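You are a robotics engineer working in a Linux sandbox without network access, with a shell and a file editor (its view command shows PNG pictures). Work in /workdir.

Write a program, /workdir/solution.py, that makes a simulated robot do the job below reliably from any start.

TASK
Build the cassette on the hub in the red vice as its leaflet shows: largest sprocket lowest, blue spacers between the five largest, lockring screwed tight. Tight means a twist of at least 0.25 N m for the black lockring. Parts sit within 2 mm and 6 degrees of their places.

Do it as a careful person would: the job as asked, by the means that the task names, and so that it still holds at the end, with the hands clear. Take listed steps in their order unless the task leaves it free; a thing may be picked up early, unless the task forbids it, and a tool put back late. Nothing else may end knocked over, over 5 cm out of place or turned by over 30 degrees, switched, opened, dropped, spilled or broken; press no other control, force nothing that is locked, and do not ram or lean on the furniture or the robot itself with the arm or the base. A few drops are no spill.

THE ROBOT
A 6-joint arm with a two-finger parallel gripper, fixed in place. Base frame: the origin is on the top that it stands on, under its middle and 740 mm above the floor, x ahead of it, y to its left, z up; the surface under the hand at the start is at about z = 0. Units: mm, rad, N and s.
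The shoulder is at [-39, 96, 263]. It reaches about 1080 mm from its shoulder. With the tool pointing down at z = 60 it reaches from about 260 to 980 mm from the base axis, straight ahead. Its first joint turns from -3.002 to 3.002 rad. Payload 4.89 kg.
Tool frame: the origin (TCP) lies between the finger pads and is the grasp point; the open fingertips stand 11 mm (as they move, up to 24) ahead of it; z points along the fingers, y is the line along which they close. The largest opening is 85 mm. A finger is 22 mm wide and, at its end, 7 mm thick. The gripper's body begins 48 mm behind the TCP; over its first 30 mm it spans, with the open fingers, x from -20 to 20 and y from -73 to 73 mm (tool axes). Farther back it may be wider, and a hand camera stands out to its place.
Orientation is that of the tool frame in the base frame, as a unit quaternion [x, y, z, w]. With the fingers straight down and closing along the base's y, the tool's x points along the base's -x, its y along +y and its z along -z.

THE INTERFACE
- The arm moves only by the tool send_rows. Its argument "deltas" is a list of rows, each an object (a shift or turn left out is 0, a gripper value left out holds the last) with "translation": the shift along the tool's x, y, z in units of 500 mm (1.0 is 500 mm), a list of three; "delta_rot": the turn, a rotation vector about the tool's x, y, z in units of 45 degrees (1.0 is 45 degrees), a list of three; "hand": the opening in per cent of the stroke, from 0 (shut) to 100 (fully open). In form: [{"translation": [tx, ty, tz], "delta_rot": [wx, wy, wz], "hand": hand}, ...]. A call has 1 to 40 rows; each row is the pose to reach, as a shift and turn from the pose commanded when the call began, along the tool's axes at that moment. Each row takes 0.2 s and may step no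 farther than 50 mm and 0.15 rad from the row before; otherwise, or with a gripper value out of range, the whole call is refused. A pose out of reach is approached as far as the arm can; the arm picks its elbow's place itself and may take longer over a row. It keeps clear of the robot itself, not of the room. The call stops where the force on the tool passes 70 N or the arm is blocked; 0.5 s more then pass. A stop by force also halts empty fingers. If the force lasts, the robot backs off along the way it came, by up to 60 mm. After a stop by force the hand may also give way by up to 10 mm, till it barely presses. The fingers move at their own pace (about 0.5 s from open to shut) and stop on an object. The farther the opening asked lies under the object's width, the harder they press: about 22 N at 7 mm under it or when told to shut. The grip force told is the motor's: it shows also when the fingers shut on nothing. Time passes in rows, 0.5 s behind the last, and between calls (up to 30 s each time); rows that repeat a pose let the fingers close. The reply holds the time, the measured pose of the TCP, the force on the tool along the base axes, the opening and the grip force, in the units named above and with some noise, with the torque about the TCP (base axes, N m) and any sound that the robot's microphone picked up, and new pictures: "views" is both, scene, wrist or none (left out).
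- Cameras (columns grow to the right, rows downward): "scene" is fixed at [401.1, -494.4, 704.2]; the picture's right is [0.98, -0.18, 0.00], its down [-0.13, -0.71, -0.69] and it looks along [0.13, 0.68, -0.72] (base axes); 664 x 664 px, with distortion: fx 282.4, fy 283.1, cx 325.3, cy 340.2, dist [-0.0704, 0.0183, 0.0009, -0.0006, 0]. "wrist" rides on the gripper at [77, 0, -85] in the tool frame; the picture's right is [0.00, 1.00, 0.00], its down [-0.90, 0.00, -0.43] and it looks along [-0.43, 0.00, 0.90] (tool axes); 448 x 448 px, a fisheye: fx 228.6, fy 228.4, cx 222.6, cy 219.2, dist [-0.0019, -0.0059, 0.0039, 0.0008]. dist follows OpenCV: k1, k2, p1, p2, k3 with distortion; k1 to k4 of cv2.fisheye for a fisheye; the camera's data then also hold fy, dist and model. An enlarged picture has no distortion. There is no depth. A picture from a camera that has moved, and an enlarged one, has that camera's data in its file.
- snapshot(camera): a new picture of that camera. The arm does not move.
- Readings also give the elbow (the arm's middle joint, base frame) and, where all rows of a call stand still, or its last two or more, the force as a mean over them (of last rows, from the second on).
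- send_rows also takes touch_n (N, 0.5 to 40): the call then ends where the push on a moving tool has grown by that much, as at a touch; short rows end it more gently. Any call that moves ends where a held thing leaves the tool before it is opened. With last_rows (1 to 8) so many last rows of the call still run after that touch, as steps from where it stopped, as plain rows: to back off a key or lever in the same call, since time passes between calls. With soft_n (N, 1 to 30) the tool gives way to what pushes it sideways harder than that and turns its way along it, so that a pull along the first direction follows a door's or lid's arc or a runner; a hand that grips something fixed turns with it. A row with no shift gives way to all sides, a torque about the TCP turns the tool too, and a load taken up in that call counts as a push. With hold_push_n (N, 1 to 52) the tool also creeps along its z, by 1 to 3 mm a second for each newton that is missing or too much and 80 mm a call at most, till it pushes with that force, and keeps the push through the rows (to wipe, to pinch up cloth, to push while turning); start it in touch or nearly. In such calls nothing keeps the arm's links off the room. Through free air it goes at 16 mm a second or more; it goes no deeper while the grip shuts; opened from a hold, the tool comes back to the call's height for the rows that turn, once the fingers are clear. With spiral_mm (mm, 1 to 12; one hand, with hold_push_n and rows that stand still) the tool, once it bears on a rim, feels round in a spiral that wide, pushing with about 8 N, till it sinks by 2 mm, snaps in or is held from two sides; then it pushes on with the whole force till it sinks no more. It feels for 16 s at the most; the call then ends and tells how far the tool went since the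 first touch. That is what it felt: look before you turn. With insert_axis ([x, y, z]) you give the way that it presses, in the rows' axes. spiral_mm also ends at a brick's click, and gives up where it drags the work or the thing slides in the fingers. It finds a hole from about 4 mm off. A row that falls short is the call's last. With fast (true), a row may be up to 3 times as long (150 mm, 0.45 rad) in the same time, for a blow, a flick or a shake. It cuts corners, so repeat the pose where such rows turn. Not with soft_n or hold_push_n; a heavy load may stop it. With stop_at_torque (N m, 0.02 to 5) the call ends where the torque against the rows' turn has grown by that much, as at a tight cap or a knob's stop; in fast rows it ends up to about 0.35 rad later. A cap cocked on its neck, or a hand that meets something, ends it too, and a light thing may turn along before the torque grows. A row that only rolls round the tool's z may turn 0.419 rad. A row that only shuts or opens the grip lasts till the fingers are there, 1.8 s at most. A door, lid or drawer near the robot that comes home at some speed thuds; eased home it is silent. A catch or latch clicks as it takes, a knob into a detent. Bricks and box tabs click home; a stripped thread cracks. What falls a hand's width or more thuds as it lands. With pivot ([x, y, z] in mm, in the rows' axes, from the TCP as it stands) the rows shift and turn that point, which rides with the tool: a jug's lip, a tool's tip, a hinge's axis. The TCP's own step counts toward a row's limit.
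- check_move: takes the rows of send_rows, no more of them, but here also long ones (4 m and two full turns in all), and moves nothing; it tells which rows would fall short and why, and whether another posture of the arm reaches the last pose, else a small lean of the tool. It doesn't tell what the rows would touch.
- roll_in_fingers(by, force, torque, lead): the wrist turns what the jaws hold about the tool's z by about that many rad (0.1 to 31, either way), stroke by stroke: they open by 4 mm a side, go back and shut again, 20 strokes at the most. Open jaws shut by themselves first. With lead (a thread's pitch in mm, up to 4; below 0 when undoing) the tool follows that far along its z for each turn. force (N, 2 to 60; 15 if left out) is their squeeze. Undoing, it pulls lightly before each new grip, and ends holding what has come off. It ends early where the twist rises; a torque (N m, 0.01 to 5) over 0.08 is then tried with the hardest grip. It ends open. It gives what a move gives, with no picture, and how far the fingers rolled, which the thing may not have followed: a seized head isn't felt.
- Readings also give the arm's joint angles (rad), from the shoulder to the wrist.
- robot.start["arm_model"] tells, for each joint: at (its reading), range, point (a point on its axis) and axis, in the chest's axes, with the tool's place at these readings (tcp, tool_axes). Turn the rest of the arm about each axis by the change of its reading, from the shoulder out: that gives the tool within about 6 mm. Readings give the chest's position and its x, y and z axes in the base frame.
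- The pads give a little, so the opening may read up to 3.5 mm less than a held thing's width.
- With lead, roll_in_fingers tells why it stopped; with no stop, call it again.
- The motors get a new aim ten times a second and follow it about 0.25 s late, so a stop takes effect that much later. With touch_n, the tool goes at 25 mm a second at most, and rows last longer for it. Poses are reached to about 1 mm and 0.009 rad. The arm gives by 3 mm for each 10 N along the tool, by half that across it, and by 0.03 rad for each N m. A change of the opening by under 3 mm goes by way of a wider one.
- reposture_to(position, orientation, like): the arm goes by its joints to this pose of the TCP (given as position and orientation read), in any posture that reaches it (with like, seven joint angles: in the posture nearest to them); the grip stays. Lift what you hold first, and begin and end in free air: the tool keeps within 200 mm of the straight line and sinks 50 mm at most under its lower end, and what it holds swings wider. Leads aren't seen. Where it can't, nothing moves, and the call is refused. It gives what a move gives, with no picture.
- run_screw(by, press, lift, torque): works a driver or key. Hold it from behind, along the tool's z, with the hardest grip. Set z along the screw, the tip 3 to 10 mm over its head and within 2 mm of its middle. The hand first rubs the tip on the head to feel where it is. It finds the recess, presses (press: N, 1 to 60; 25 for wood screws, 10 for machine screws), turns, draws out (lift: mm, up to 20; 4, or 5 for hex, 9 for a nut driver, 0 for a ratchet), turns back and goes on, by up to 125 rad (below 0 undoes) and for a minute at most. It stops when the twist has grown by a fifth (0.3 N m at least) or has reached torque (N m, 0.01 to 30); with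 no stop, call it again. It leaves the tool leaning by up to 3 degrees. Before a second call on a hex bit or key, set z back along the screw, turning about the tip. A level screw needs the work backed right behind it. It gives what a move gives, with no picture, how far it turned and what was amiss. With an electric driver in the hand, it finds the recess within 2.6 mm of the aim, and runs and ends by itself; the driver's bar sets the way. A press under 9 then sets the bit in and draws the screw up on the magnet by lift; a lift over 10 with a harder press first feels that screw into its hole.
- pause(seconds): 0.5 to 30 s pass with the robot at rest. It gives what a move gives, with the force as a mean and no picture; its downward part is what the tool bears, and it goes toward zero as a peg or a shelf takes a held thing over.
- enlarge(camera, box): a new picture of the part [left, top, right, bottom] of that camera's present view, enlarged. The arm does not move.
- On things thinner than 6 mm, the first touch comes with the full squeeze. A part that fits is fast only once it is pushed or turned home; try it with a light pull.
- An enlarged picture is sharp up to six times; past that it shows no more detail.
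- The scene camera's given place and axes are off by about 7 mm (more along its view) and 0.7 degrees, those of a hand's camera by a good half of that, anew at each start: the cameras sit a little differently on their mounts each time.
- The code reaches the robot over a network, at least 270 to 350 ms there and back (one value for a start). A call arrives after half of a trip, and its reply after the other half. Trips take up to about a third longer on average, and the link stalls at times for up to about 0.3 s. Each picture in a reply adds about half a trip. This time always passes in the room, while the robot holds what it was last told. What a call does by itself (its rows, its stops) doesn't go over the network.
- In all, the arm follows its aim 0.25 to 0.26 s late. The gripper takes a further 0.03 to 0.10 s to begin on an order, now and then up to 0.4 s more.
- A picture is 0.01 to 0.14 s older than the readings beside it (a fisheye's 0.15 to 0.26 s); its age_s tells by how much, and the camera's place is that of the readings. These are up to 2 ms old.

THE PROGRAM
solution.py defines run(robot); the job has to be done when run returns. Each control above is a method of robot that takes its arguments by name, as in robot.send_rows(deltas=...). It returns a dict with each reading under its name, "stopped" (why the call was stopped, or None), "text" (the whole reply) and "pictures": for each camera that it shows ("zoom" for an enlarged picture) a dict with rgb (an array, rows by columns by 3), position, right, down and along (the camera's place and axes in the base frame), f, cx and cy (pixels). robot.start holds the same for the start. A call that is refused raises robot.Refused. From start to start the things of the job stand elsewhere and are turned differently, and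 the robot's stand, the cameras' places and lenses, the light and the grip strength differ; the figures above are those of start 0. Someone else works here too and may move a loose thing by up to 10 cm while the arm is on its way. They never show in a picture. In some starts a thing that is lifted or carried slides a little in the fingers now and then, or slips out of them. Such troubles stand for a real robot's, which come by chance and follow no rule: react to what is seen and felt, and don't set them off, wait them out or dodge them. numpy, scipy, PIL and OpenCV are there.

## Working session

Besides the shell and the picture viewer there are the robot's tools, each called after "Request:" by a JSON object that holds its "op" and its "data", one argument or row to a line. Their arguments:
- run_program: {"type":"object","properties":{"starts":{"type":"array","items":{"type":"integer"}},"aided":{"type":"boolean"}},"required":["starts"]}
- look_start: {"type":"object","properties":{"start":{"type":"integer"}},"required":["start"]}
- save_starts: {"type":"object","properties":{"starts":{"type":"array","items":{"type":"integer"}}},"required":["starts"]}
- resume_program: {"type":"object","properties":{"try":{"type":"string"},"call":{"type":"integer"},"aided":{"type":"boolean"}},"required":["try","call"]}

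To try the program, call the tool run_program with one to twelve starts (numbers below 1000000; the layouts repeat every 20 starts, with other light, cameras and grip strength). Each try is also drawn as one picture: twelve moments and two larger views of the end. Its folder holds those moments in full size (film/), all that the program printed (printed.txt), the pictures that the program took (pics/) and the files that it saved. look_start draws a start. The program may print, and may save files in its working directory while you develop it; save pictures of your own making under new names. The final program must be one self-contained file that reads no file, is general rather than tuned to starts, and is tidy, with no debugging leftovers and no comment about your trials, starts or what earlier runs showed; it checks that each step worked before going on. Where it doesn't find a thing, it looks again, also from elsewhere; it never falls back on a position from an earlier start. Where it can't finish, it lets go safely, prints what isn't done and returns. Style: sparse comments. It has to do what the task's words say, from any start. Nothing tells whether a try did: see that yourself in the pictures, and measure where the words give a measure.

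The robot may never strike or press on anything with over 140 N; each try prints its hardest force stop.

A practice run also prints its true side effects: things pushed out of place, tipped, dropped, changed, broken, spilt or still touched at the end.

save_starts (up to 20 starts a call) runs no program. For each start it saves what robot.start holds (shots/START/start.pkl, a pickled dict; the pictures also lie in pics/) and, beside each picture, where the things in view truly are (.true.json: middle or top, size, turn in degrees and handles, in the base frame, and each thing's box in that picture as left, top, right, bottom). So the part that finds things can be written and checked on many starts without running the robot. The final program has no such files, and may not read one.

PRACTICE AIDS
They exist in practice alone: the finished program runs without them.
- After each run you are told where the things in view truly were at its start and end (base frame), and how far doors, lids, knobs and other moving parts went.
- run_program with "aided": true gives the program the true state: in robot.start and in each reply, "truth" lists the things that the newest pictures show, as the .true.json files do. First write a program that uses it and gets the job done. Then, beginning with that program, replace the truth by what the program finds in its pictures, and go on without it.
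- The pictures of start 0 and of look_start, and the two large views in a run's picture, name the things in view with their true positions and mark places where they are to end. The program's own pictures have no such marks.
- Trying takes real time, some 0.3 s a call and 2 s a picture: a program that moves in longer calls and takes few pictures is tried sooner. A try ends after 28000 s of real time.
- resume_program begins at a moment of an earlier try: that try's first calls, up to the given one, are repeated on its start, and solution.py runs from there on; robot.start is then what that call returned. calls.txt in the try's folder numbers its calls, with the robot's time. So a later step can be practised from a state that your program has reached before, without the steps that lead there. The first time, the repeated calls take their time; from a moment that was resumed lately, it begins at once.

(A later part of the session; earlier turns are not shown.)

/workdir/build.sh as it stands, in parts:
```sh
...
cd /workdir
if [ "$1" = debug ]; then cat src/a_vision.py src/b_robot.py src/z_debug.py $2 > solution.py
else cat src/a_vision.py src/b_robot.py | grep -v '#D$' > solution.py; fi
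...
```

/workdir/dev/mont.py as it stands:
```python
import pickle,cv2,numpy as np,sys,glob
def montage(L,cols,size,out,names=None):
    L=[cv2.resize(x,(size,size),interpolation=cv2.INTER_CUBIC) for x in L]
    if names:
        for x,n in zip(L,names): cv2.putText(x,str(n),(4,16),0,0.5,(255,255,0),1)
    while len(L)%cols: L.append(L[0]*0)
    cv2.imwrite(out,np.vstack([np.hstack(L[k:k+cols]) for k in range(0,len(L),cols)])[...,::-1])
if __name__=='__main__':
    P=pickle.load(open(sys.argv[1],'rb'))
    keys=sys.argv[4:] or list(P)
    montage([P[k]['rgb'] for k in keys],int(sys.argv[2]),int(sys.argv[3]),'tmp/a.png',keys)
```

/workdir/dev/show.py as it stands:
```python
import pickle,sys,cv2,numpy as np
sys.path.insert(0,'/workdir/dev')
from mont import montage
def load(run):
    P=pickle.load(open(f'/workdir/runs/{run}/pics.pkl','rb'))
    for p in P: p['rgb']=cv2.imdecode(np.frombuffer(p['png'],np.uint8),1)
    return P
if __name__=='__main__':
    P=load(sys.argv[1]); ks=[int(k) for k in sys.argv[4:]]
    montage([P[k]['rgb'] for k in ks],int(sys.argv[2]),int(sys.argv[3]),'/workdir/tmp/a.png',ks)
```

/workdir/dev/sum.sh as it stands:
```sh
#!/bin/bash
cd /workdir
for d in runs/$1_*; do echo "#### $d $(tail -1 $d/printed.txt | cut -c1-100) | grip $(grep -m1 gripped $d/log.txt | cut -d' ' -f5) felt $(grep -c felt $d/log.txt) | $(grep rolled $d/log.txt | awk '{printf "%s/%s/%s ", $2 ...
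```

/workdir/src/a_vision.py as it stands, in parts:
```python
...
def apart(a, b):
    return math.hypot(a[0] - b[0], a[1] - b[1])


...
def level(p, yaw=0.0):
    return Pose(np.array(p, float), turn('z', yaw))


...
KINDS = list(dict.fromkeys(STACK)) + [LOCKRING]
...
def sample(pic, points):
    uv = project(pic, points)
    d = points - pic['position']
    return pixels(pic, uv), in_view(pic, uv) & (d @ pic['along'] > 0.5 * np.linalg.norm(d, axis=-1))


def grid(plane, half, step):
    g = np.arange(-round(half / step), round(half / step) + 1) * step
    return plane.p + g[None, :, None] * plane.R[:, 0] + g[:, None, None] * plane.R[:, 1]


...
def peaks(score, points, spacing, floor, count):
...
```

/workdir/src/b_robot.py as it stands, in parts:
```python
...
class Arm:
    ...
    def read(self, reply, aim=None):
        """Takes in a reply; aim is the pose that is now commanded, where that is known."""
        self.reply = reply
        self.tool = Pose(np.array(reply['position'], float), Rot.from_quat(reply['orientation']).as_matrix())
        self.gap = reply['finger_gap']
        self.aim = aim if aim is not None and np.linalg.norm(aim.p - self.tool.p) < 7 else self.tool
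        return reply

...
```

View /workdir/tmp/a.png

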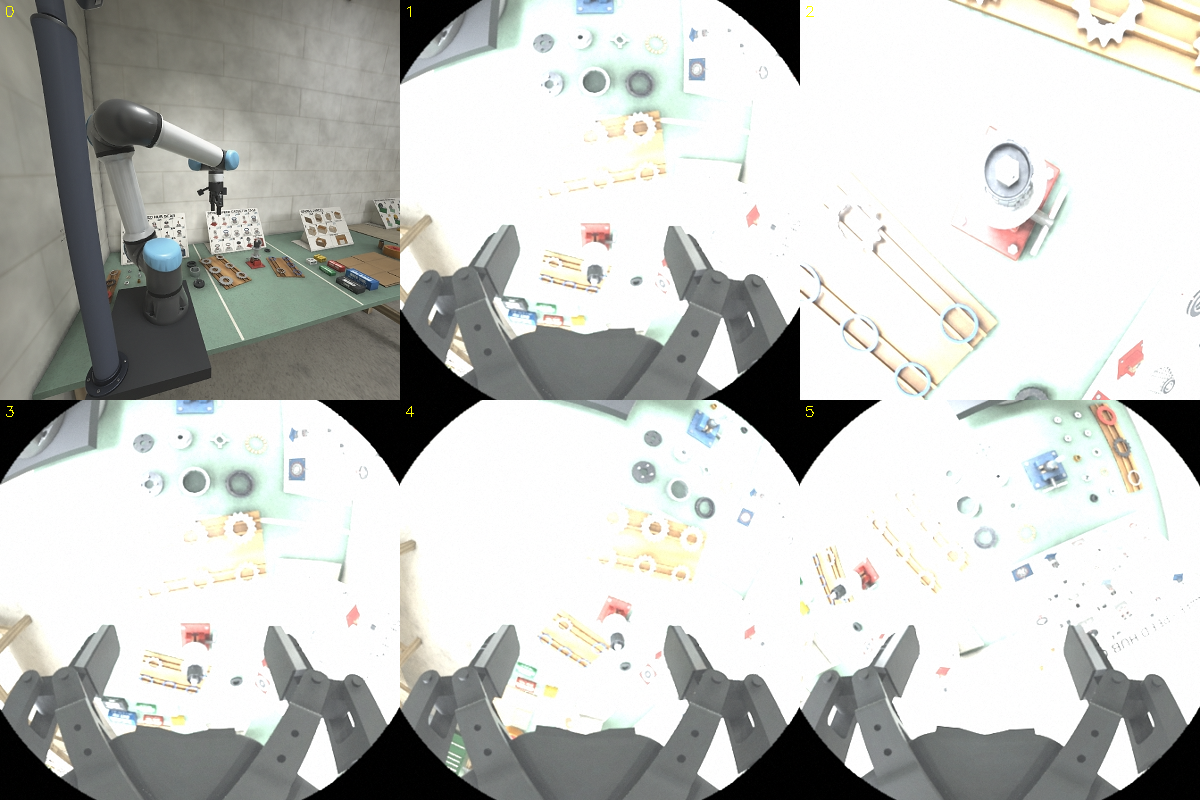

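View /workdir/runs/016_start14/film.png

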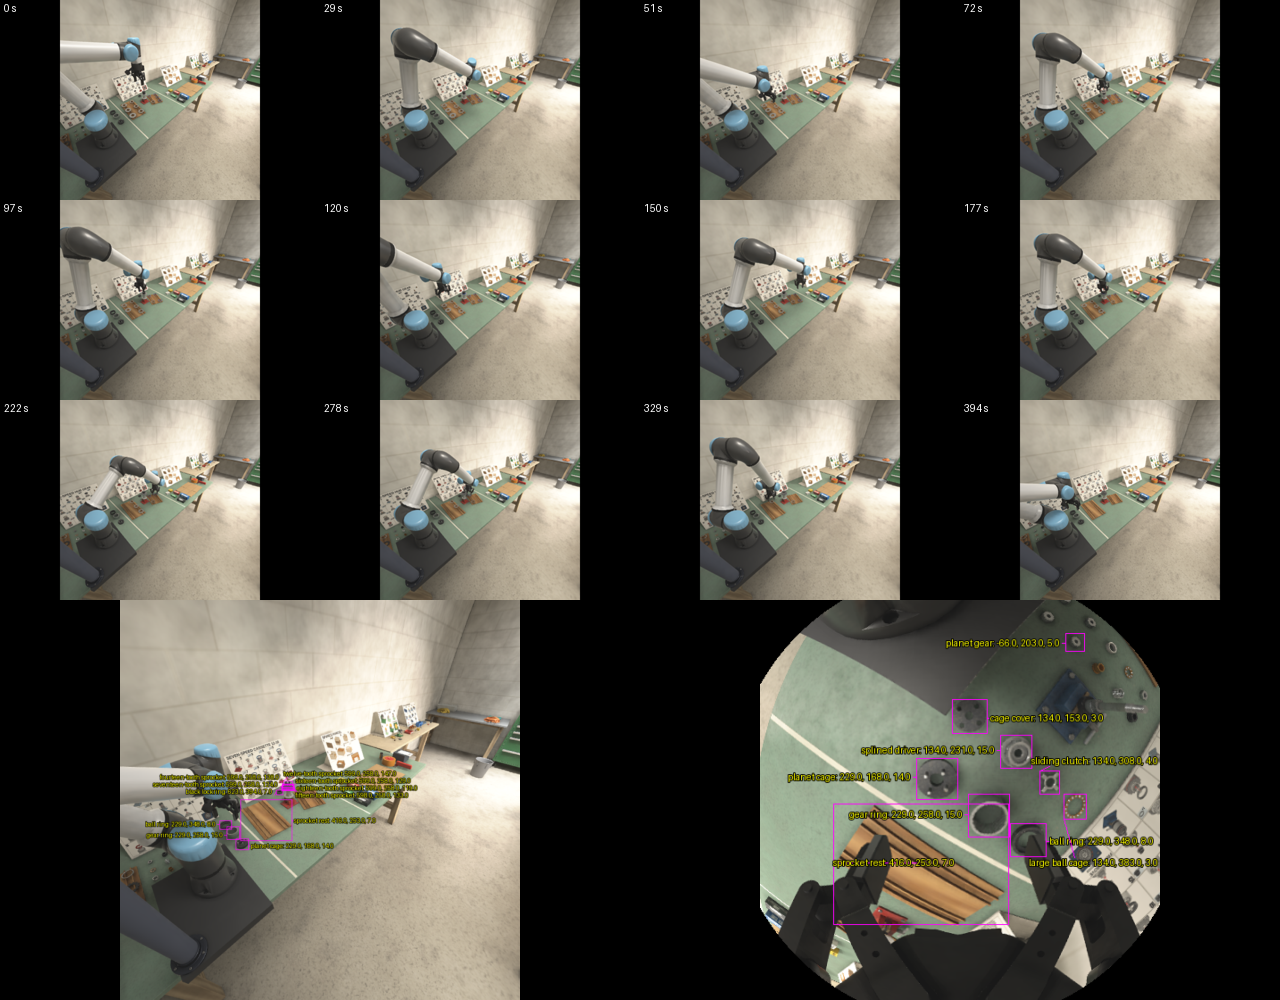

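Request:
{"op": "save_starts", "data": {
  "starts": [20,21,22,23,24,25,26,27,28,29,30,31,32,33,34,35,36,37,38,39]
}}

```text
shots/20: start.pkl, pics/000_scene.true.json, pics/000_wrist.true.json
shots/21: start.pkl, pics/000_scene.true.json, pics/000_wrist.true.json
shots/22: start.pkl, pics/000_scene.true.json, pics/000_wrist.true.json
shots/23: start.pkl, pics/000_scene.true.json, pics/000_wrist.true.json
shots/24: start.pkl, pics/000_scene.true.json, pics/000_wrist.true.json
shots/25: start.pkl, pics/000_scene.true.json, pics/000_wrist.true.json
shots/26: start.pkl, pics/000_scene.true.json, pics/000_wrist.true.json
shots/27: start.pkl, pics/000_scene.true.json, pics/000_wrist.true.json
shots/28: start.pkl, pics/000_scene.true.json, pics/000_wrist.true.json
shots/29: start.pkl, pics/000_scene.true.json, pics/000_wrist.true.json
shots/30: start.pkl, pics/000_scene.true.json, pics/000_wrist.true.json
shots/31: start.pkl, pics/000_scene.true.json, pics/000_wrist.true.json
shots/32: start.pkl, pics/000_scene.true.json, pics/000_wrist.true.json
shots/33: start.pkl, pics/000_scene.true.json, pics/000_wrist.true.json
shots/34: start.pkl, pics/000_scene.true.json, pics/000_wrist.true.json
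shots/35: start.pkl, pics/000_scene.true.json, pics/000_wrist.true.json
shots/36: start.pkl, pics/000_scene.true.json, pics/000_wrist.true.json
shots/37: start.pkl, pics/000_scene.true.json, pics/000_wrist.true.json
shots/38: start.pkl, pics/000_scene.true.json, pics/000_wrist.true.json
shots/39: start.pkl, pics/000_scene.true.json, pics/000_wrist.true.json
```

```bash
cd /workdir
python3 - <<'EOF'
import pickle,numpy as np,os
for s in sorted(int(d) for d in os.listdir('/workdir/shots')):
    st=pickle.load(open(f'/workdir/shots/{s}/start.pkl','rb'))
    w=st['pictures']['wrist']['rgb'][60:260,100:350]; sc=st['pictures']['scene']['rgb']
    print(s,'wrist med',np.median(w.reshape(-1,3),0).astype(int),'sat %.2f'%(w.min(-1)>245).mean(),'scene',int(np.median(sc)),end=' | ' if s%2==0 else '\n')
EOF
```

```text
0 wrist med [125 124 109] sat 0.00 scene 157 | 1 wrist med [139 139 128] sat 0.02 scene 137
2 wrist med [113 115 102] sat 0.00 scene 108 | 3 wrist med [144 135 113] sat 0.00 scene 174
4 wrist med [180 172 153] sat 0.00 scene 135 | 5 wrist med [134 140 121] sat 0.00 scene 134
6 wrist med [142 137 118] sat 0.00 scene 136 | 7 wrist med [254 255 254] sat 0.73 scene 131
8 wrist med [122 131 118] sat 0.01 scene 150 | 9 wrist med [126 129 106] sat 0.00 scene 140
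10 wrist med [130 141 124] sat 0.00 scene 132 | 11 wrist med [160 149 132] sat 0.00 scene 150
12 wrist med [127 139 121] sat 0.01 scene 127 | 13 wrist med [174 192 176] sat 0.01 scene 137
14 wrist med [147 148 127] sat 0.00 scene 155 | 15 wrist med [136 146 129] sat 0.02 scene 118
16 wrist med [170 172 152] sat 0.03 scene 141 | 17 wrist med [127 136 123] sat 0.00 scene 141
18 wrist med [184 191 166] sat 0.13 scene 126 | 19 wrist med [154 154 128] sat 0.00 scene 127
20 wrist med [117 121 106] sat 0.00 scene 111 | 21 wrist med [128 129 112] sat 0.01 scene 105
22 wrist med [139 132 118] sat 0.00 scene 117 | 23 wrist med [146 145 130] sat 0.00 scene 112
24 wrist med [123 128 112] sat 0.01 scene 125 | 25 wrist med [122 127 114] sat 0.01 scene 121
26 wrist med [159 163 144] sat 0.02 scene 119 | 27 wrist med [139 132 112] sat 0.00 scene 123
28 wrist med [112 116  96] sat 0.00 scene 124 | 29 wrist med [147 150 142] sat 0.00 scene 118
30 wrist med [116 121 108] sat 0.00 scene 117 | 31 wrist med [127 129 114] sat 0.00 scene 150
32 wrist med [142 153 131] sat 0.02 scene 162 | 33 wrist med [123 120 102] sat 0.00 scene 137
34 wrist med [135 144 128] sat 0.00 scene 106 | 35 wrist med [141 151 136] sat 0.05 scene 141
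36 wrist med [151 140 119] sat 0.00 scene 125 | 37 wrist med [160 158 127] sat 0.02 scene 137
38 wrist med [134 138 120] sat 0.00 scene 148 | 39 wrist med [133 141 132] sat 0.00 scene 143
```

Request:
{"op": "save_starts", "data": {
  "starts": [40,41,42,43,44,45,46,47,48,49,50,51,52,53,54,55,56,57,58,59]
}}

```text
shots/40: start.pkl, pics/000_scene.true.json, pics/000_wrist.true.json
shots/41: start.pkl, pics/000_scene.true.json, pics/000_wrist.true.json
shots/42: start.pkl, pics/000_scene.true.json, pics/000_wrist.true.json
shots/43: start.pkl, pics/000_scene.true.json, pics/000_wrist.true.json
shots/44: start.pkl, pics/000_scene.true.json, pics/000_wrist.true.json
shots/45: start.pkl, pics/000_scene.true.json, pics/000_wrist.true.json
shots/46: start.pkl, pics/000_scene.true.json, pics/000_wrist.true.json
shots/47: start.pkl, pics/000_scene.true.json, pics/000_wrist.true.json
shots/48: start.pkl, pics/000_scene.true.json, pics/000_wrist.true.json
shots/49: start.pkl, pics/000_scene.true.json, pics/000_wrist.true.json
shots/50: start.pkl, pics/000_scene.true.json, pics/000_wrist.true.json
shots/51: start.pkl, pics/000_scene.true.json, pics/000_wrist.true.json
shots/52: start.pkl, pics/000_scene.true.json, pics/000_wrist.true.json
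shots/53: start.pkl, pics/000_scene.true.json, pics/000_wrist.true.json
shots/54: start.pkl, pics/000_scene.true.json, pics/000_wrist.true.json
shots/55: start.pkl, pics/000_scene.true.json, pics/000_wrist.true.json
shots/56: start.pkl, pics/000_scene.true.json, pics/000_wrist.true.json
shots/57: start.pkl, pics/000_scene.true.json, pics/000_wrist.true.json
shots/58: start.pkl, pics/000_scene.true.json, pics/000_wrist.true.json
shots/59: start.pkl, pics/000_scene.true.json, pics/000_wrist.true.json
```

Request:
{"op": "save_starts", "data": {
  "starts": [60,61,62,63,64,65,66,67,68,69,70,71,72,73,74,75,76,77,78,79]
}}

```text
shots/60: start.pkl, pics/000_scene.true.json, pics/000_wrist.true.json
shots/61: start.pkl, pics/000_scene.true.json, pics/000_wrist.true.json
shots/62: start.pkl, pics/000_scene.true.json, pics/000_wrist.true.json
shots/63: start.pkl, pics/000_scene.true.json, pics/000_wrist.true.json
shots/64: start.pkl, pics/000_scene.true.json, pics/000_wrist.true.json
shots/65: start.pkl, pics/000_scene.true.json, pics/000_wrist.true.json
shots/66: start.pkl, pics/000_scene.true.json, pics/000_wrist.true.json
shots/67: start.pkl, pics/000_scene.true.json, pics/000_wrist.true.json
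shots/68: start.pkl, pics/000_scene.true.json, pics/000_wrist.true.json
shots/69: start.pkl, pics/000_scene.true.json, pics/000_wrist.true.json
shots/70: start.pkl, pics/000_scene.true.json, pics/000_wrist.true.json
shots/71: start.pkl, pics/000_scene.true.json, pics/000_wrist.true.json
shots/72: start.pkl, pics/000_scene.true.json, pics/000_wrist.true.json
shots/73: start.pkl, pics/000_scene.true.json, pics/000_wrist.true.json
shots/74: start.pkl, pics/000_scene.true.json, pics/000_wrist.true.json
shots/75: start.pkl, pics/000_scene.true.json, pics/000_wrist.true.json
shots/76: start.pkl, pics/000_scene.true.json, pics/000_wrist.true.json
shots/77: start.pkl, pics/000_scene.true.json, pics/000_wrist.true.json
shots/78: start.pkl, pics/000_scene.true.json, pics/000_wrist.true.json
shots/79: start.pkl, pics/000_scene.true.json, pics/000_wrist.true.json
```

Request:
{"op": "save_starts", "data": {
  "starts": [80,81,82,83,84,85,86,87,88,89,90,91,92,93,94,95,96,97,98,99]
}}

```text
shots/80: start.pkl, pics/000_scene.true.json, pics/000_wrist.true.json
shots/81: start.pkl, pics/000_scene.true.json, pics/000_wrist.true.json
shots/82: start.pkl, pics/000_scene.true.json, pics/000_wrist.true.json
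shots/83: start.pkl, pics/000_scene.true.json, pics/000_wrist.true.json
shots/84: start.pkl, pics/000_scene.true.json, pics/000_wrist.true.json
shots/85: start.pkl, pics/000_scene.true.json, pics/000_wrist.true.json
shots/86: start.pkl, pics/000_scene.true.json, pics/000_wrist.true.json
shots/87: start.pkl, pics/000_scene.true.json, pics/000_wrist.true.json
shots/88: start.pkl, pics/000_scene.true.json, pics/000_wrist.true.json
shots/89: start.pkl, pics/000_scene.true.json, pics/000_wrist.true.json
shots/90: start.pkl, pics/000_scene.true.json, pics/000_wrist.true.json
shots/91: start.pkl, pics/000_scene.true.json, pics/000_wrist.true.json
shots/92: start.pkl, pics/000_scene.true.json, pics/000_wrist.true.json
shots/93: start.pkl, pics/000_scene.true.json, pics/000_wrist.true.json
shots/94: start.pkl, pics/000_scene.true.json, pics/000_wrist.true.json
shots/95: start.pkl, pics/000_scene.true.json, pics/000_wrist.true.json
shots/96: start.pkl, pics/000_scene.true.json, pics/000_wrist.true.json
shots/97: start.pkl, pics/000_scene.true.json, pics/000_wrist.true.json
shots/98: start.pkl, pics/000_scene.true.json, pics/000_wrist.true.json
shots/99: start.pkl, pics/000_scene.true.json, pics/000_wrist.true.json
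```

Request:
{"op": "save_starts", "data": {
  "starts": [100,101,102,103,104,105,106,107,108,109,110,111,112,113,114,115,116,117,118,119]
}}

```text
shots/100: start.pkl, pics/000_scene.true.json, pics/000_wrist.true.json
shots/101: start.pkl, pics/000_scene.true.json, pics/000_wrist.true.json
shots/102: start.pkl, pics/000_scene.true.json, pics/000_wrist.true.json
shots/103: start.pkl, pics/000_scene.true.json, pics/000_wrist.true.json
shots/104: start.pkl, pics/000_scene.true.json, pics/000_wrist.true.json
shots/105: start.pkl, pics/000_scene.true.json, pics/000_wrist.true.json
shots/106: start.pkl, pics/000_scene.true.json, pics/000_wrist.true.json
shots/107: start.pkl, pics/000_scene.true.json, pics/000_wrist.true.json
shots/108: start.pkl, pics/000_scene.true.json, pics/000_wrist.true.json
shots/109: start.pkl, pics/000_scene.true.json, pics/000_wrist.true.json
shots/110: start.pkl, pics/000_scene.true.json, pics/000_wrist.true.json
shots/111: start.pkl, pics/000_scene.true.json, pics/000_wrist.true.json
shots/112: start.pkl, pics/000_scene.true.json, pics/000_wrist.true.json
shots/113: start.pkl, pics/000_scene.true.json, pics/000_wrist.true.json
shots/114: start.pkl, pics/000_scene.true.json, pics/000_wrist.true.json
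shots/115: start.pkl, pics/000_scene.true.json, pics/000_wrist.true.json
shots/116: start.pkl, pics/000_scene.true.json, pics/000_wrist.true.json
shots/117: start.pkl, pics/000_scene.true.json, pics/000_wrist.true.json
shots/118: start.pkl, pics/000_scene.true.json, pics/000_wrist.true.json
shots/119: start.pkl, pics/000_scene.true.json, pics/000_wrist.true.json
```

```bash
cd /workdir && cat > dev/expo.py <<'EOF'
import pickle,numpy as np,os,sys
sys.path.insert(0,'/workdir/dev')
from mont import montage
R=[]
for s in sorted(int(d) for d in os.listdir('/workdir/shots')):
    st=pickle.load(open(f'/workdir/shots/{s}/start.pkl','rb'))
    w=st['pictures']['wrist']['rgb'][60:260,100:350]
    R.append((int(np.median(w)),s,round((w.max(-1)>250).mean(),2),st['pictures']['wrist']['rgb']))
R.sort(key=lambda r:r[0])
print([r[:3] for r in R[:8]]); print([r[:3] for r in R[-16:]])
sel=R[:3]+R[-9:]
montage([r[3] for r in sel],4,300,'/workdir/tmp/a.png',[r[1] for r in sel])
EOF
python3 dev/expo.py
```

```text
[(87, 105, np.float64(0.0)), (98, 108, np.float64(0.0)), (104, 40, np.float64(0.0)), (107, 98, np.float64(0.0)), (107, 118, np.float64(0.0)), (108, 28, np.float64(0.0)), (109, 83, np.float64(0.0)), (110, 97, np.float64(0.01))]
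[(158, 100, np.float64(0.0)), (159, 96, np.float64(0.05)), (159, 104, np.float64(0.0)), (160, 82, np.float64(0.0)), (162, 68, np.float64(0.01)), (162, 102, np.float64(0.0)), (163, 47, np.float64(0.05)), (164, 16, np.float64(0.03)), (164, 86, np.float64(0.0)), (165, 76, np.float64(0.04)), (166, 42, np.float64(0.0)), (166, 73, np.float64(0.0)), (169, 4, np.float64(0.0)), (180, 13, np.float64(0.02)), (180, 18, np.float64(0.18)), (254, 7, np.float64(0.88))]
```

View /workdir/tmp/a.png

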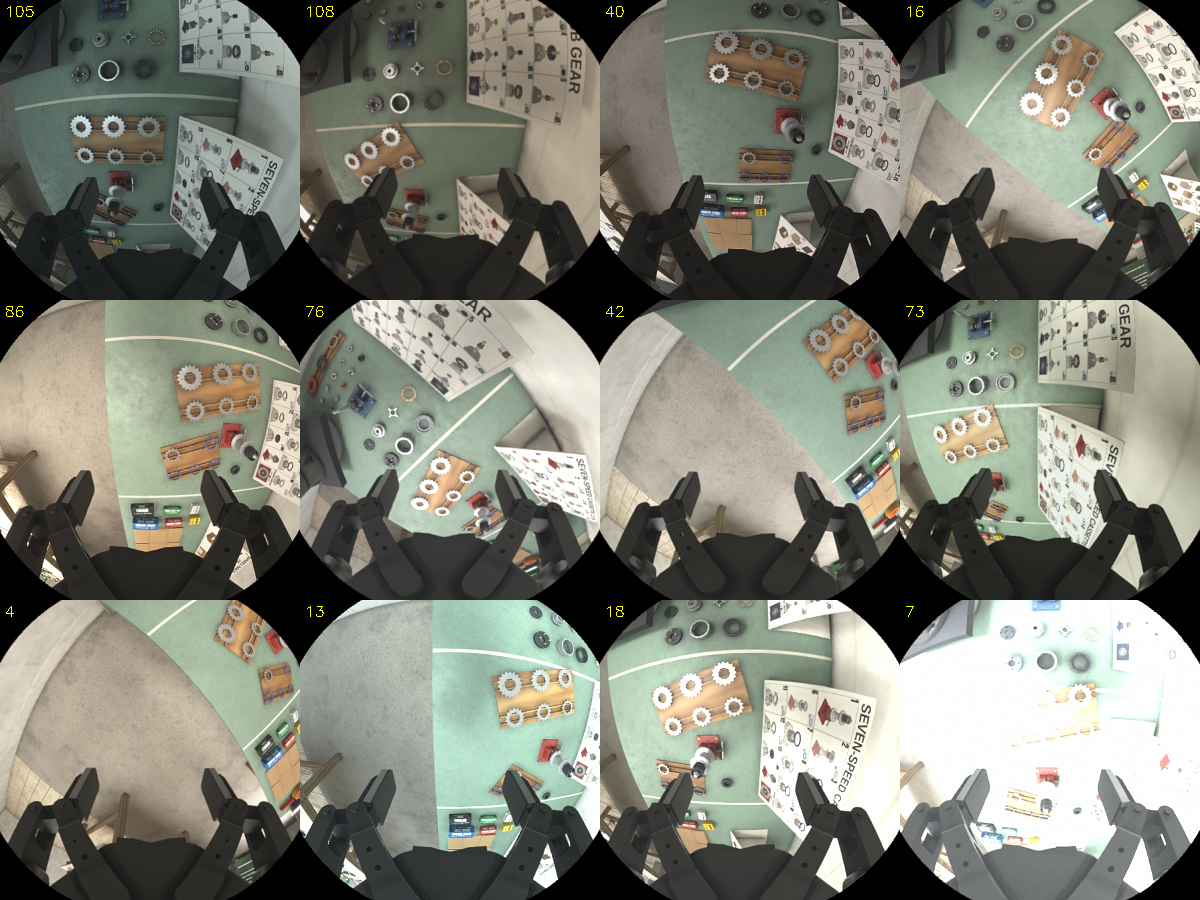

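```bash
cd /workdir && python3 - <<'EOF'
import pickle,numpy as np
st=pickle.load(open('/workdir/shots/0/start.pkl','rb'))
print(st['arm_model'])
EOF
grep -n "" src/b_robot.py | sed -n '100,260p'
```

```text
{'at': [0.8039, 0.00628, 0.0, 1.66086, 1.66714, 1.5708, 0.8046], 'range': [[-2.96706, 2.96706], [-1.65806, 1.95477], [0.0, 0.0], [0.03491, 2.86234], [-1.15192, 4.76475], [-2.96706, 2.96706], [-3.05433, 3.05433]], 'point': [[60.0, 0.0, 0.0], [-39.4, 95.8, 0.0], [-39.4, 95.8, 0.0], [56.8, 6.8, 425.0], [327.6, 287.7, 387.3], [236.2, 375.9, 387.3], [305.5, 447.9, 287.3]], 'axis': [[0.0, 0.0, 1.0], [-0.72, 0.694, 0.0], [0.0, 0.0, 0.0], [-0.72, 0.694, 0.0], [0.72, -0.694, 0.0], [-0.694, -0.72, 0.0001], [-0.0001, -0.0001, -1.0]], 'slides': [False, False, False, False, False, False, False], 'tcp': [305.5, 447.9, 145.3], 'tool_axes': [[-1.0, 0.0008, 0.0001], [0.0008, 1.0, -0.0001], [-0.0001, -0.0001, -1.0]]}
100:        return Pose(pose.p + self.aim.p - self.tool.p, self.aim.R @ self.tool.R.T @ pose.R)
101:
102:    def reaches(self, pose):
103:        return 'fall short' not in self.robot.check_move(deltas=self.rows([pose]))['text']
104:
105:    def grip(self, gap):
106:        self.send([self.aim] * 3, gap)
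107:
108:    def feel_in(self, width):
109:        """Presses lightly and circles till what is held sinks into its place."""
110:        self.send([self.aim] * 10, hold_push_n=6, spiral_mm=width, insert_axis=(-self.aim.R[2]).tolist())
111:
112:    def roll(self, by, **options):
113:        return self.read(self.robot.roll_in_fingers(by=by, lead=math.copysign(THREAD_PITCH, by), **options))
114:
115:    def picture(self, box):
116:        """An enlarged picture. Its camera's place is a second reading of the tool's pose, so both are blended."""
117:        pic = self.robot.enlarge(camera='wrist', box=[int(round(v)) for v in box])['pictures']['zoom']
118:        told = camera_of(pic) * MOUNT.inverse()
119:        self.tool = Pose(0.6 * told.p + 0.4 * np.array(self.reply['position']), told.R)
120:        pic = seen_from(pic, self.tool * self.mount)
121:        keep(pic, self.tool)  #D
122:        return pic
123:
124:    def look(self, centre, radius):
125:        rim = centre + radius * np.array([heading(t) for t in around(16)])
126:        uv = project(seen_from(self.lens, self.tool * self.mount), rim)
127:        half = float(np.clip(np.ptp(uv, axis=0).max() / 2, 32, 150))
128:        u, v = ((uv.max(0) + uv.min(0)) / 2).clip(half, len(self.lens['rgb']) - 1 - half)
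129:        return self.picture([u - half, v - half, u + half, v + half])
130:
131:
132:# ---------------------------------------------------------------- the job
133:
134:class Job:
135:    def __init__(self, robot):
136:        self.arm = Arm(robot)
137:        self.white = np.zeros(2)
138:        self.hub = None
139:        self.built = []
140:        self.seen = []
141:        self.grasp = None
142:        self.bench = grid(level([0, 0, 0]), 1200, 4)
143:        self.room = np.full(self.bench.shape[:2], 999.0)
144:
145:    @property
146:    def cruise(self):
147:        """A height of the TCP at which anything held clears the axle."""
148:        return (self.hub.p[2] if self.hub else HUB_HEIGHT) + AXLE_TOP + 45
149:
150:    @property
151:    def stack_top(self):
152:        return self.hub.p[2] + SEAT + sum(kind.height for kind in self.built)
153:
154:    def travel(self, target, **options):
155:        """Up, across and down to a pose."""
156:        here = self.arm.aim
157:        route = [pose.shifted(UP * (self.cruise - pose.p[2])) for pose in (here, target) if pose.p[2] < self.cruise - 3]
158:        return self.arm.move(*route, target, **options)
159:
160:    def hover(self, camera_place, yaw, pitch=0.0, roll=0.0):
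161:        R = hand_down(camera_place, yaw).R @ turn('y', pitch) @ turn('x', roll)
162:        return Pose(camera_place - R @ self.arm.mount.p, R)
163:
164:    # ------------------------------------------------------------ finding the hub
165:
166:    def vice_places(self):
167:        arm = self.arm
168:        guesses = [g for pic in arm.robot.start['pictures'].values() for g in vice_guesses(pic)]
169:        yield from (at for _, at in sorted(guesses, key=lambda g: -g[0])[:4])
170:        for side in (0.0, 0.7, -0.7):
171:            yaw = 0.4 + side
172:            self.travel(hand_down(450 * heading(yaw) + 420 * UP, yaw))
173:            pic = arm.robot.snapshot(camera='wrist')['pictures']['wrist']
174:            yield from (at for _, at in vice_guesses(pic)[:2])
175:
176:    def find_hub(self):
177:        arm = self.arm
178:        for guess in self.vice_places():
179:            top = np.array([guess[0], guess[1], HUB_HEIGHT])
180:            high = self.hover(top + 290 * UP, azimuth(top))
181:            if not arm.reaches(high) or not self.travel(high, gap=STROKE):
182:                continue
183:            pic = arm.look(top, 110)
184:            self.white = white_point(*sample(pic, grid(level(top - HUB_HEIGHT * UP), 200, 2)))
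185:            top = hub_top(pic, top, 75)
186:            plate = None if top is None else vice_angle(pic, top, self.white)
187:            if plate is not None and self.measure_hub(top, plate):
188:                return
189:        raise Trouble('the hub in the red vice was not found')
190:
191:    def measure_hub(self, top, plate):
192:        """Looks straight down on the hub with the hand in several attitudes, which also calibrates the camera."""
193:        arm, views = self.arm, []
194:        arm.mount, hub = MOUNT, level(top, plate)
195:        for height, side, pitch, roll in ((190, 0, 0, 0), (190, 0, 0.7, 0), (130, 1.4, 0, 0), (200, 1.4, 0.3, 0.4),
196:                                          (290, 0, 0.1, 0), (130, -1.4, 0, 0), (200, -1.4, 0.3, -0.4),
197:                                          (150, 0, -0.1, 0)):
198:            pose = self.hover(hub.p + height * UP, azimuth(top) + side, pitch, roll)
199:            if not arm.reaches(pose) or not arm.move(pose):
200:                continue
201:            pic = arm.look(hub.p, 30 if views else 34)
202:            centre = hub_top(pic, hub.p, 14)
203:            if centre is None:
204:                continue
205:            turns = [hub.yaw] if views else plate + np.arange(5) * SPLINE / 5
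206:            found, quality = max((fit(pic, HUB_EDGES, level(centre, t), (14, 10, 7, 5, 3, 2)) for t in turns),
207:                                 key=lambda r: r[1])
208:            dbg('hub view', found.p, deg(found.yaw), deg(found.tilt), quality)  #D
209:            if quality > 0.55:
210:                views.append((pic, arm.tool, find_edges(pic, HUB_EDGES, found, 1.5)))
211:                hub, arm.mount, jitter = calibrate(views, level(found.p, found.yaw), MOUNT)
212:                dbg('    ->', hub.p, deg(hub.yaw), arm.mount.p, deg(Rot.from_matrix(arm.mount.R @ MOUNT.R.T).as_rotvec()), jitter)  #D
213:            elif not views:
214:                return False
215:        if len(views) < 5 or jitter > 1.0:
216:            return False
217:        yaw = min(hub.yaw + np.arange(9) * SPLINE, key=lambda t: abs(wrap(t - plate, math.pi / 2)))
218:        self.hub = level(hub.p, wrap(yaw))
219:        dbg('HUB', self.hub.p, deg(self.hub.yaw), 'white', self.white)  #D
220:        return True
221:
222:    # ------------------------------------------------------------ finding the parts
223:
224:    def posts(self):
225:        """The vice, the hub and what is on it as round posts: radius and height."""
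226:        top = self.hub.p[2]
227:        heights = top + SEAT + np.cumsum([kind.height for kind in self.built])
228:        return [(29.5, top + SEAT - 4), (17.5, top + 0.6), (9.0, top + AXLE_TOP),
229:                *zip([kind.radius for kind in self.built], heights)]
230:
231:    def behind_hub(self, pic, points, margin=4.0):
232:        """Which points the hub hides."""
233:        hidden = np.zeros(points.shape[:-1], bool)
234:        eye = pic['position'] - points
235:        across = self.hub.p[:2] - points[..., :2]
236:        for radius, height in self.posts():
237:            last = (height - points[..., 2]) / eye[..., 2]
238:            t = np.clip((across * eye[..., :2]).sum(-1) / (eye[..., :2] ** 2).sum(-1).clip(1e-6), 0, last)
239:            hidden |= (last > 0.005) & (np.linalg.norm(across - t[..., None] * eye[..., :2], axis=-1) < radius + margin)
240:        return hidden
241:
242:    def survey(self, centre, yaw, height=350.0):
243:        """Notes the parts and the standing leaflets seen from above a place."""
244:        if not self.travel(hand_down([centre[0], centre[1], height], yaw), gap=STROKE):
245:            return
246:        for box in ([20, 40, 240, 260], [208, 40, 428, 260]):
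247:            pic = self.arm.picture(box)
248:            points = grid(level([centre[0], centre[1], 14]), 1.35 * height, 1)
249:            rgb, ok = sample(pic, points)
250:            for sight in sightings(colours(rgb, ok & ~self.behind_hub(pic, points), self.white), points):
251:                same = [s for s in self.seen if s[0] == sight[0] and apart(s[2], sight[2]) < 15]
252:                if all(s[1] < sight[1] for s in same):
253:                    self.forget(sight[2], sight[0])
254:                    self.seen.append(sight)
255:            rgb, ok = sample(pic, self.bench)
256:            paper = colours(rgb, ok & ~self.behind_hub(pic, self.bench), self.white)['paper'] > 0.5
257:            paper = cv2.morphologyEx(paper.astype(np.uint8), cv2.MORPH_CLOSE, disc(3))
258:            paper = cv2.morphologyEx(paper, cv2.MORPH_OPEN, disc(10))
259:            self.room = np.minimum(self.room, 4 * cv2.distanceTransform(1 - paper, cv2.DIST_L2, 3))
260:        dbg('seen', [(s[0], round(s[1], 2), int(s[2][0]), int(s[2][1]), round(s[3], 1)) for s in self.seen])  #D
```

```bash
cd /workdir && cat > dev/ds.py <<'EOF'
"""dataset helpers: logged pictures with truth"""
import re,json,glob,os,sys,pickle,numpy as np
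sys.path.insert(0,'/workdir/dev')
from show import load
NAMES={'eighteen':18,'seventeen':17,'sixteen':16,'fifteen':15,'fourteen':14,'thirteen':13,'twelve':12}
def truth(start):
    T={}
    for s in range(start%20,120,20):
      for f in glob.glob(f'/workdir/shots/{s}/pics/*.true.json'):
        for t in json.load(open(f))['things']:
            T.setdefault((t['name'],round(t['centre'][0]/9),round(t['centre'][1]/9)),t)
    out=[]
    for t in T.values():
        n=t['name']
        k=f"{NAMES[n.split('-')[0]]}-tooth sprocket" if '-tooth' in n else 'spacer' if n=='sprocket spacer' else 'lockring' if 'lockring' in n else n
        c=np.array(t['centre'],float)
        if not any(k==a and np.hypot(*(c-b)[:2])<9 for a,b,_ in out): out.append((k,c,np.radians(t['yaw'])))
    return out
def events(run):
    """(tag, pic index, line)"""
    last=None; E=[]
    for l in open(f'/workdir/runs/{run}/log.txt'):
        E.append((l.split()[0] if l.split() else '',last,l))
        m=re.findall(r'\[pic (\d+)\]',l)
        if m: last=int(m[-1])
    return E
def hub_of(run):
    l=[l for l in open(f'/workdir/runs/{run}/log.txt') if l.startswith('HUB')]
    if not l: return None
    v=[float(x) for x in re.findall(r'-?\d+\.?\d*',l[0])]
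    return np.array(v[:3]),np.radians(v[3]),np.array(v[4:6]),int(v[6])
EOF
cat > dev/t4.py <<'EOF'
exec(open('src/a_vision.py').read())
import sys,time; sys.path.insert(0,'dev')
from ds import *
np.set_printoptions(suppress=True,precision=2,linewidth=200)
def polar(n,step):
    y,x=np.mgrid[-n:n+1,-n:n+1]*step
    return np.hypot(x,y),np.arctan2(y,x)
def corr(image,kernel):
    return cv2.filter2D(image,-1,kernel.astype(np.float32),borderType=cv2.BORDER_CONSTANT)
def teeth_score(image,step,kind):
    r,t=polar(int(kind.radius/step),step)
    band=((r>kind.radius-4.0)&(r<kind.radius-1.0))*1.0; band/=band.sum()
    wave=corr(image,band*np.cos(kind.teeth*t))+1j*corr(image,band*np.sin(kind.teeth*t))
    var=corr((image**2).sum(-1),band)-(corr(image,band)**2).sum(-1)
    return np.sqrt(2*(abs(wave)**2).sum(-1)/(var.clip(0)+0.15))
def edge_field(image):
    image=cv2.GaussianBlur(image,(0,0),0.6)
    g=(cv2.Sobel(image,-1,1,0)+1j*cv2.Sobel(image,-1,0,1))/8
    e=(abs(g)**2).sum(-1)
    return ((g**2).sum(-1)/(e+0.03)).astype(np.complex64)
def circle_score(field,step,radius):
    r,t=polar(int((radius+2)/step),step)
    band=np.exp(-0.5*((r-radius)/0.6)**2); band/=band.sum()
    return corr(field.real.copy(),band*np.cos(2*t))+corr(field.imag.copy(),band*np.sin(2*t))
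runs=sorted(os.path.basename(d) for d in glob.glob('runs/01[56]_start*'))
for run in runs:
    h=hub_of(run)
    if h is None: continue
    P=load(run); T=truth(int(run.split('start')[1])); hub,_,white,k0=h
    pts=grid(level([hub[0],hub[1],16]),440,1)
    res={k:[] for k in KINDS}; t0=time.time()
    for pic in P[k0:k0+4]:
        rgb,ok=sample(pic,pts); im=np.sqrt(rgb+4); f=edge_field(im)
        for kind in KINDS:
            if kind.teeth: sc=teeth_score(im,1,kind)
            else: sc=np.minimum(circle_score(f,1,kind.radius),circle_score(f,1,kind.bore))
            res[kind]+=peaks(sc*ok,pts,20,0.1,8)
    line=[]
    for kind in KINDS:
        tr=[c for n,c,_ in T if n==kind.name]
        hit=[max([s for s,p in res[kind] if apart(p,c)<6],default=0) for c in tr]
        miss=max([(s,p) for s,p in res[kind] if all(apart(p,c)>15 for c in tr)],key=lambda r:r[0],default=(0,0))
        line.append(f"{kind.name[:2]} {min(hit,default=-1):.2f}/{miss[0]:.2f}")
    print(run,round(time.time()-t0),' '.join(line))
EOF
python3 dev/t4.py
```

```text
015_start1 14 18 0.83/0.60 sp 0.81/0.69 17 0.80/0.57 16 0.88/0.69 15 0.83/0.60 14 0.89/0.56 13 0.88/0.60 12 0.00/1.37 lo 0.66/0.86
015_start4 14 18 0.82/0.62 sp 0.81/0.69 17 0.82/0.55 16 0.87/0.66 15 0.83/0.58 14 0.83/0.61 13 0.83/0.61 12 0.00/1.29 lo 0.59/0.82
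015_start5 15 18 0.83/0.60 sp 0.84/0.67 17 0.82/0.59 16 0.85/0.68 15 0.85/0.63 14 0.86/0.60 13 0.88/0.63 12 0.00/1.36 lo 0.61/0.78
015_start6 15 18 0.83/0.60 sp 0.80/0.69 17 0.83/0.59 16 0.72/0.64 15 0.83/0.59 14 0.85/0.60 13 0.87/0.60 12 0.00/1.31 lo 0.58/0.85
016_start10 15 18 0.73/0.61 sp 0.81/0.66 17 0.83/0.57 16 0.79/0.61 15 0.84/0.61 14 0.86/0.62 13 0.84/0.64 12 0.00/1.31 lo 0.54/0.77
016_start11 15 18 0.77/0.48 sp 0.82/0.78 17 0.68/0.60 16 0.76/0.66 15 0.86/0.62 14 0.87/0.59 13 0.86/0.58 12 0.00/1.37 lo 0.63/0.89
016_start12 16 18 0.86/0.59 sp 0.84/0.74 17 0.84/0.60 16 0.75/0.67 15 0.85/0.59 14 0.83/0.56 13 0.83/0.63 12 0.00/1.34 lo 0.66/0.91
016_start13 15 18 0.81/0.61 sp 0.83/0.66 17 0.80/0.57 16 0.64/0.66 15 0.81/0.62 14 0.85/0.60 13 0.83/0.61 12 0.00/1.37 lo 0.61/0.85
016_start14 15 18 0.82/0.60 sp 0.79/0.69 17 0.82/0.60 16 0.79/0.69 15 0.83/0.61 14 0.86/0.60 13 0.85/0.60 12 0.00/1.31 lo 0.72/0.85
016_start16 14 18 0.85/0.61 sp 0.78/0.65 17 0.83/0.57 16 0.84/0.69 15 0.83/0.57 14 0.85/0.57 13 0.81/0.63 12 0.00/1.35 lo 0.59/0.83
016_start17 14 18 0.80/0.60 sp 0.82/0.84 17 0.82/0.55 16 0.66/0.65 15 0.80/0.54 14 0.81/0.50 13 0.82/0.58 12 0.00/1.38 lo 0.73/0.94
016_start19 12 18 0.83/0.59 sp 0.84/0.72 17 0.85/0.62 16 0.77/0.68 15 0.85/0.61 14 0.86/0.60 13 0.86/0.62 12 0.00/1.36 lo 0.75/0.90
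016_start6 12 18 0.84/0.60 sp 0.79/0.67 17 0.83/0.59 16 0.72/0.67 15 0.85/0.58 14 0.84/0.57 13 0.86/0.62 12 0.00/1.30 lo 0.55/0.83
016_start8 12 18 0.84/0.62 sp 0.80/0.69 17 0.84/0.56 16 0.68/0.59 15 0.84/0.59 14 0.85/0.61 13 0.85/0.59 12 0.00/1.33 lo 0.51/0.87
016_start9 12 18 0.77/0.57 sp 0.80/0.69 17 0.80/0.56 16 0.86/0.65 15 0.85/0.65 14 0.89/0.66 13 0.86/0.62 12 0.00/1.14 lo 0.68/0.78
```

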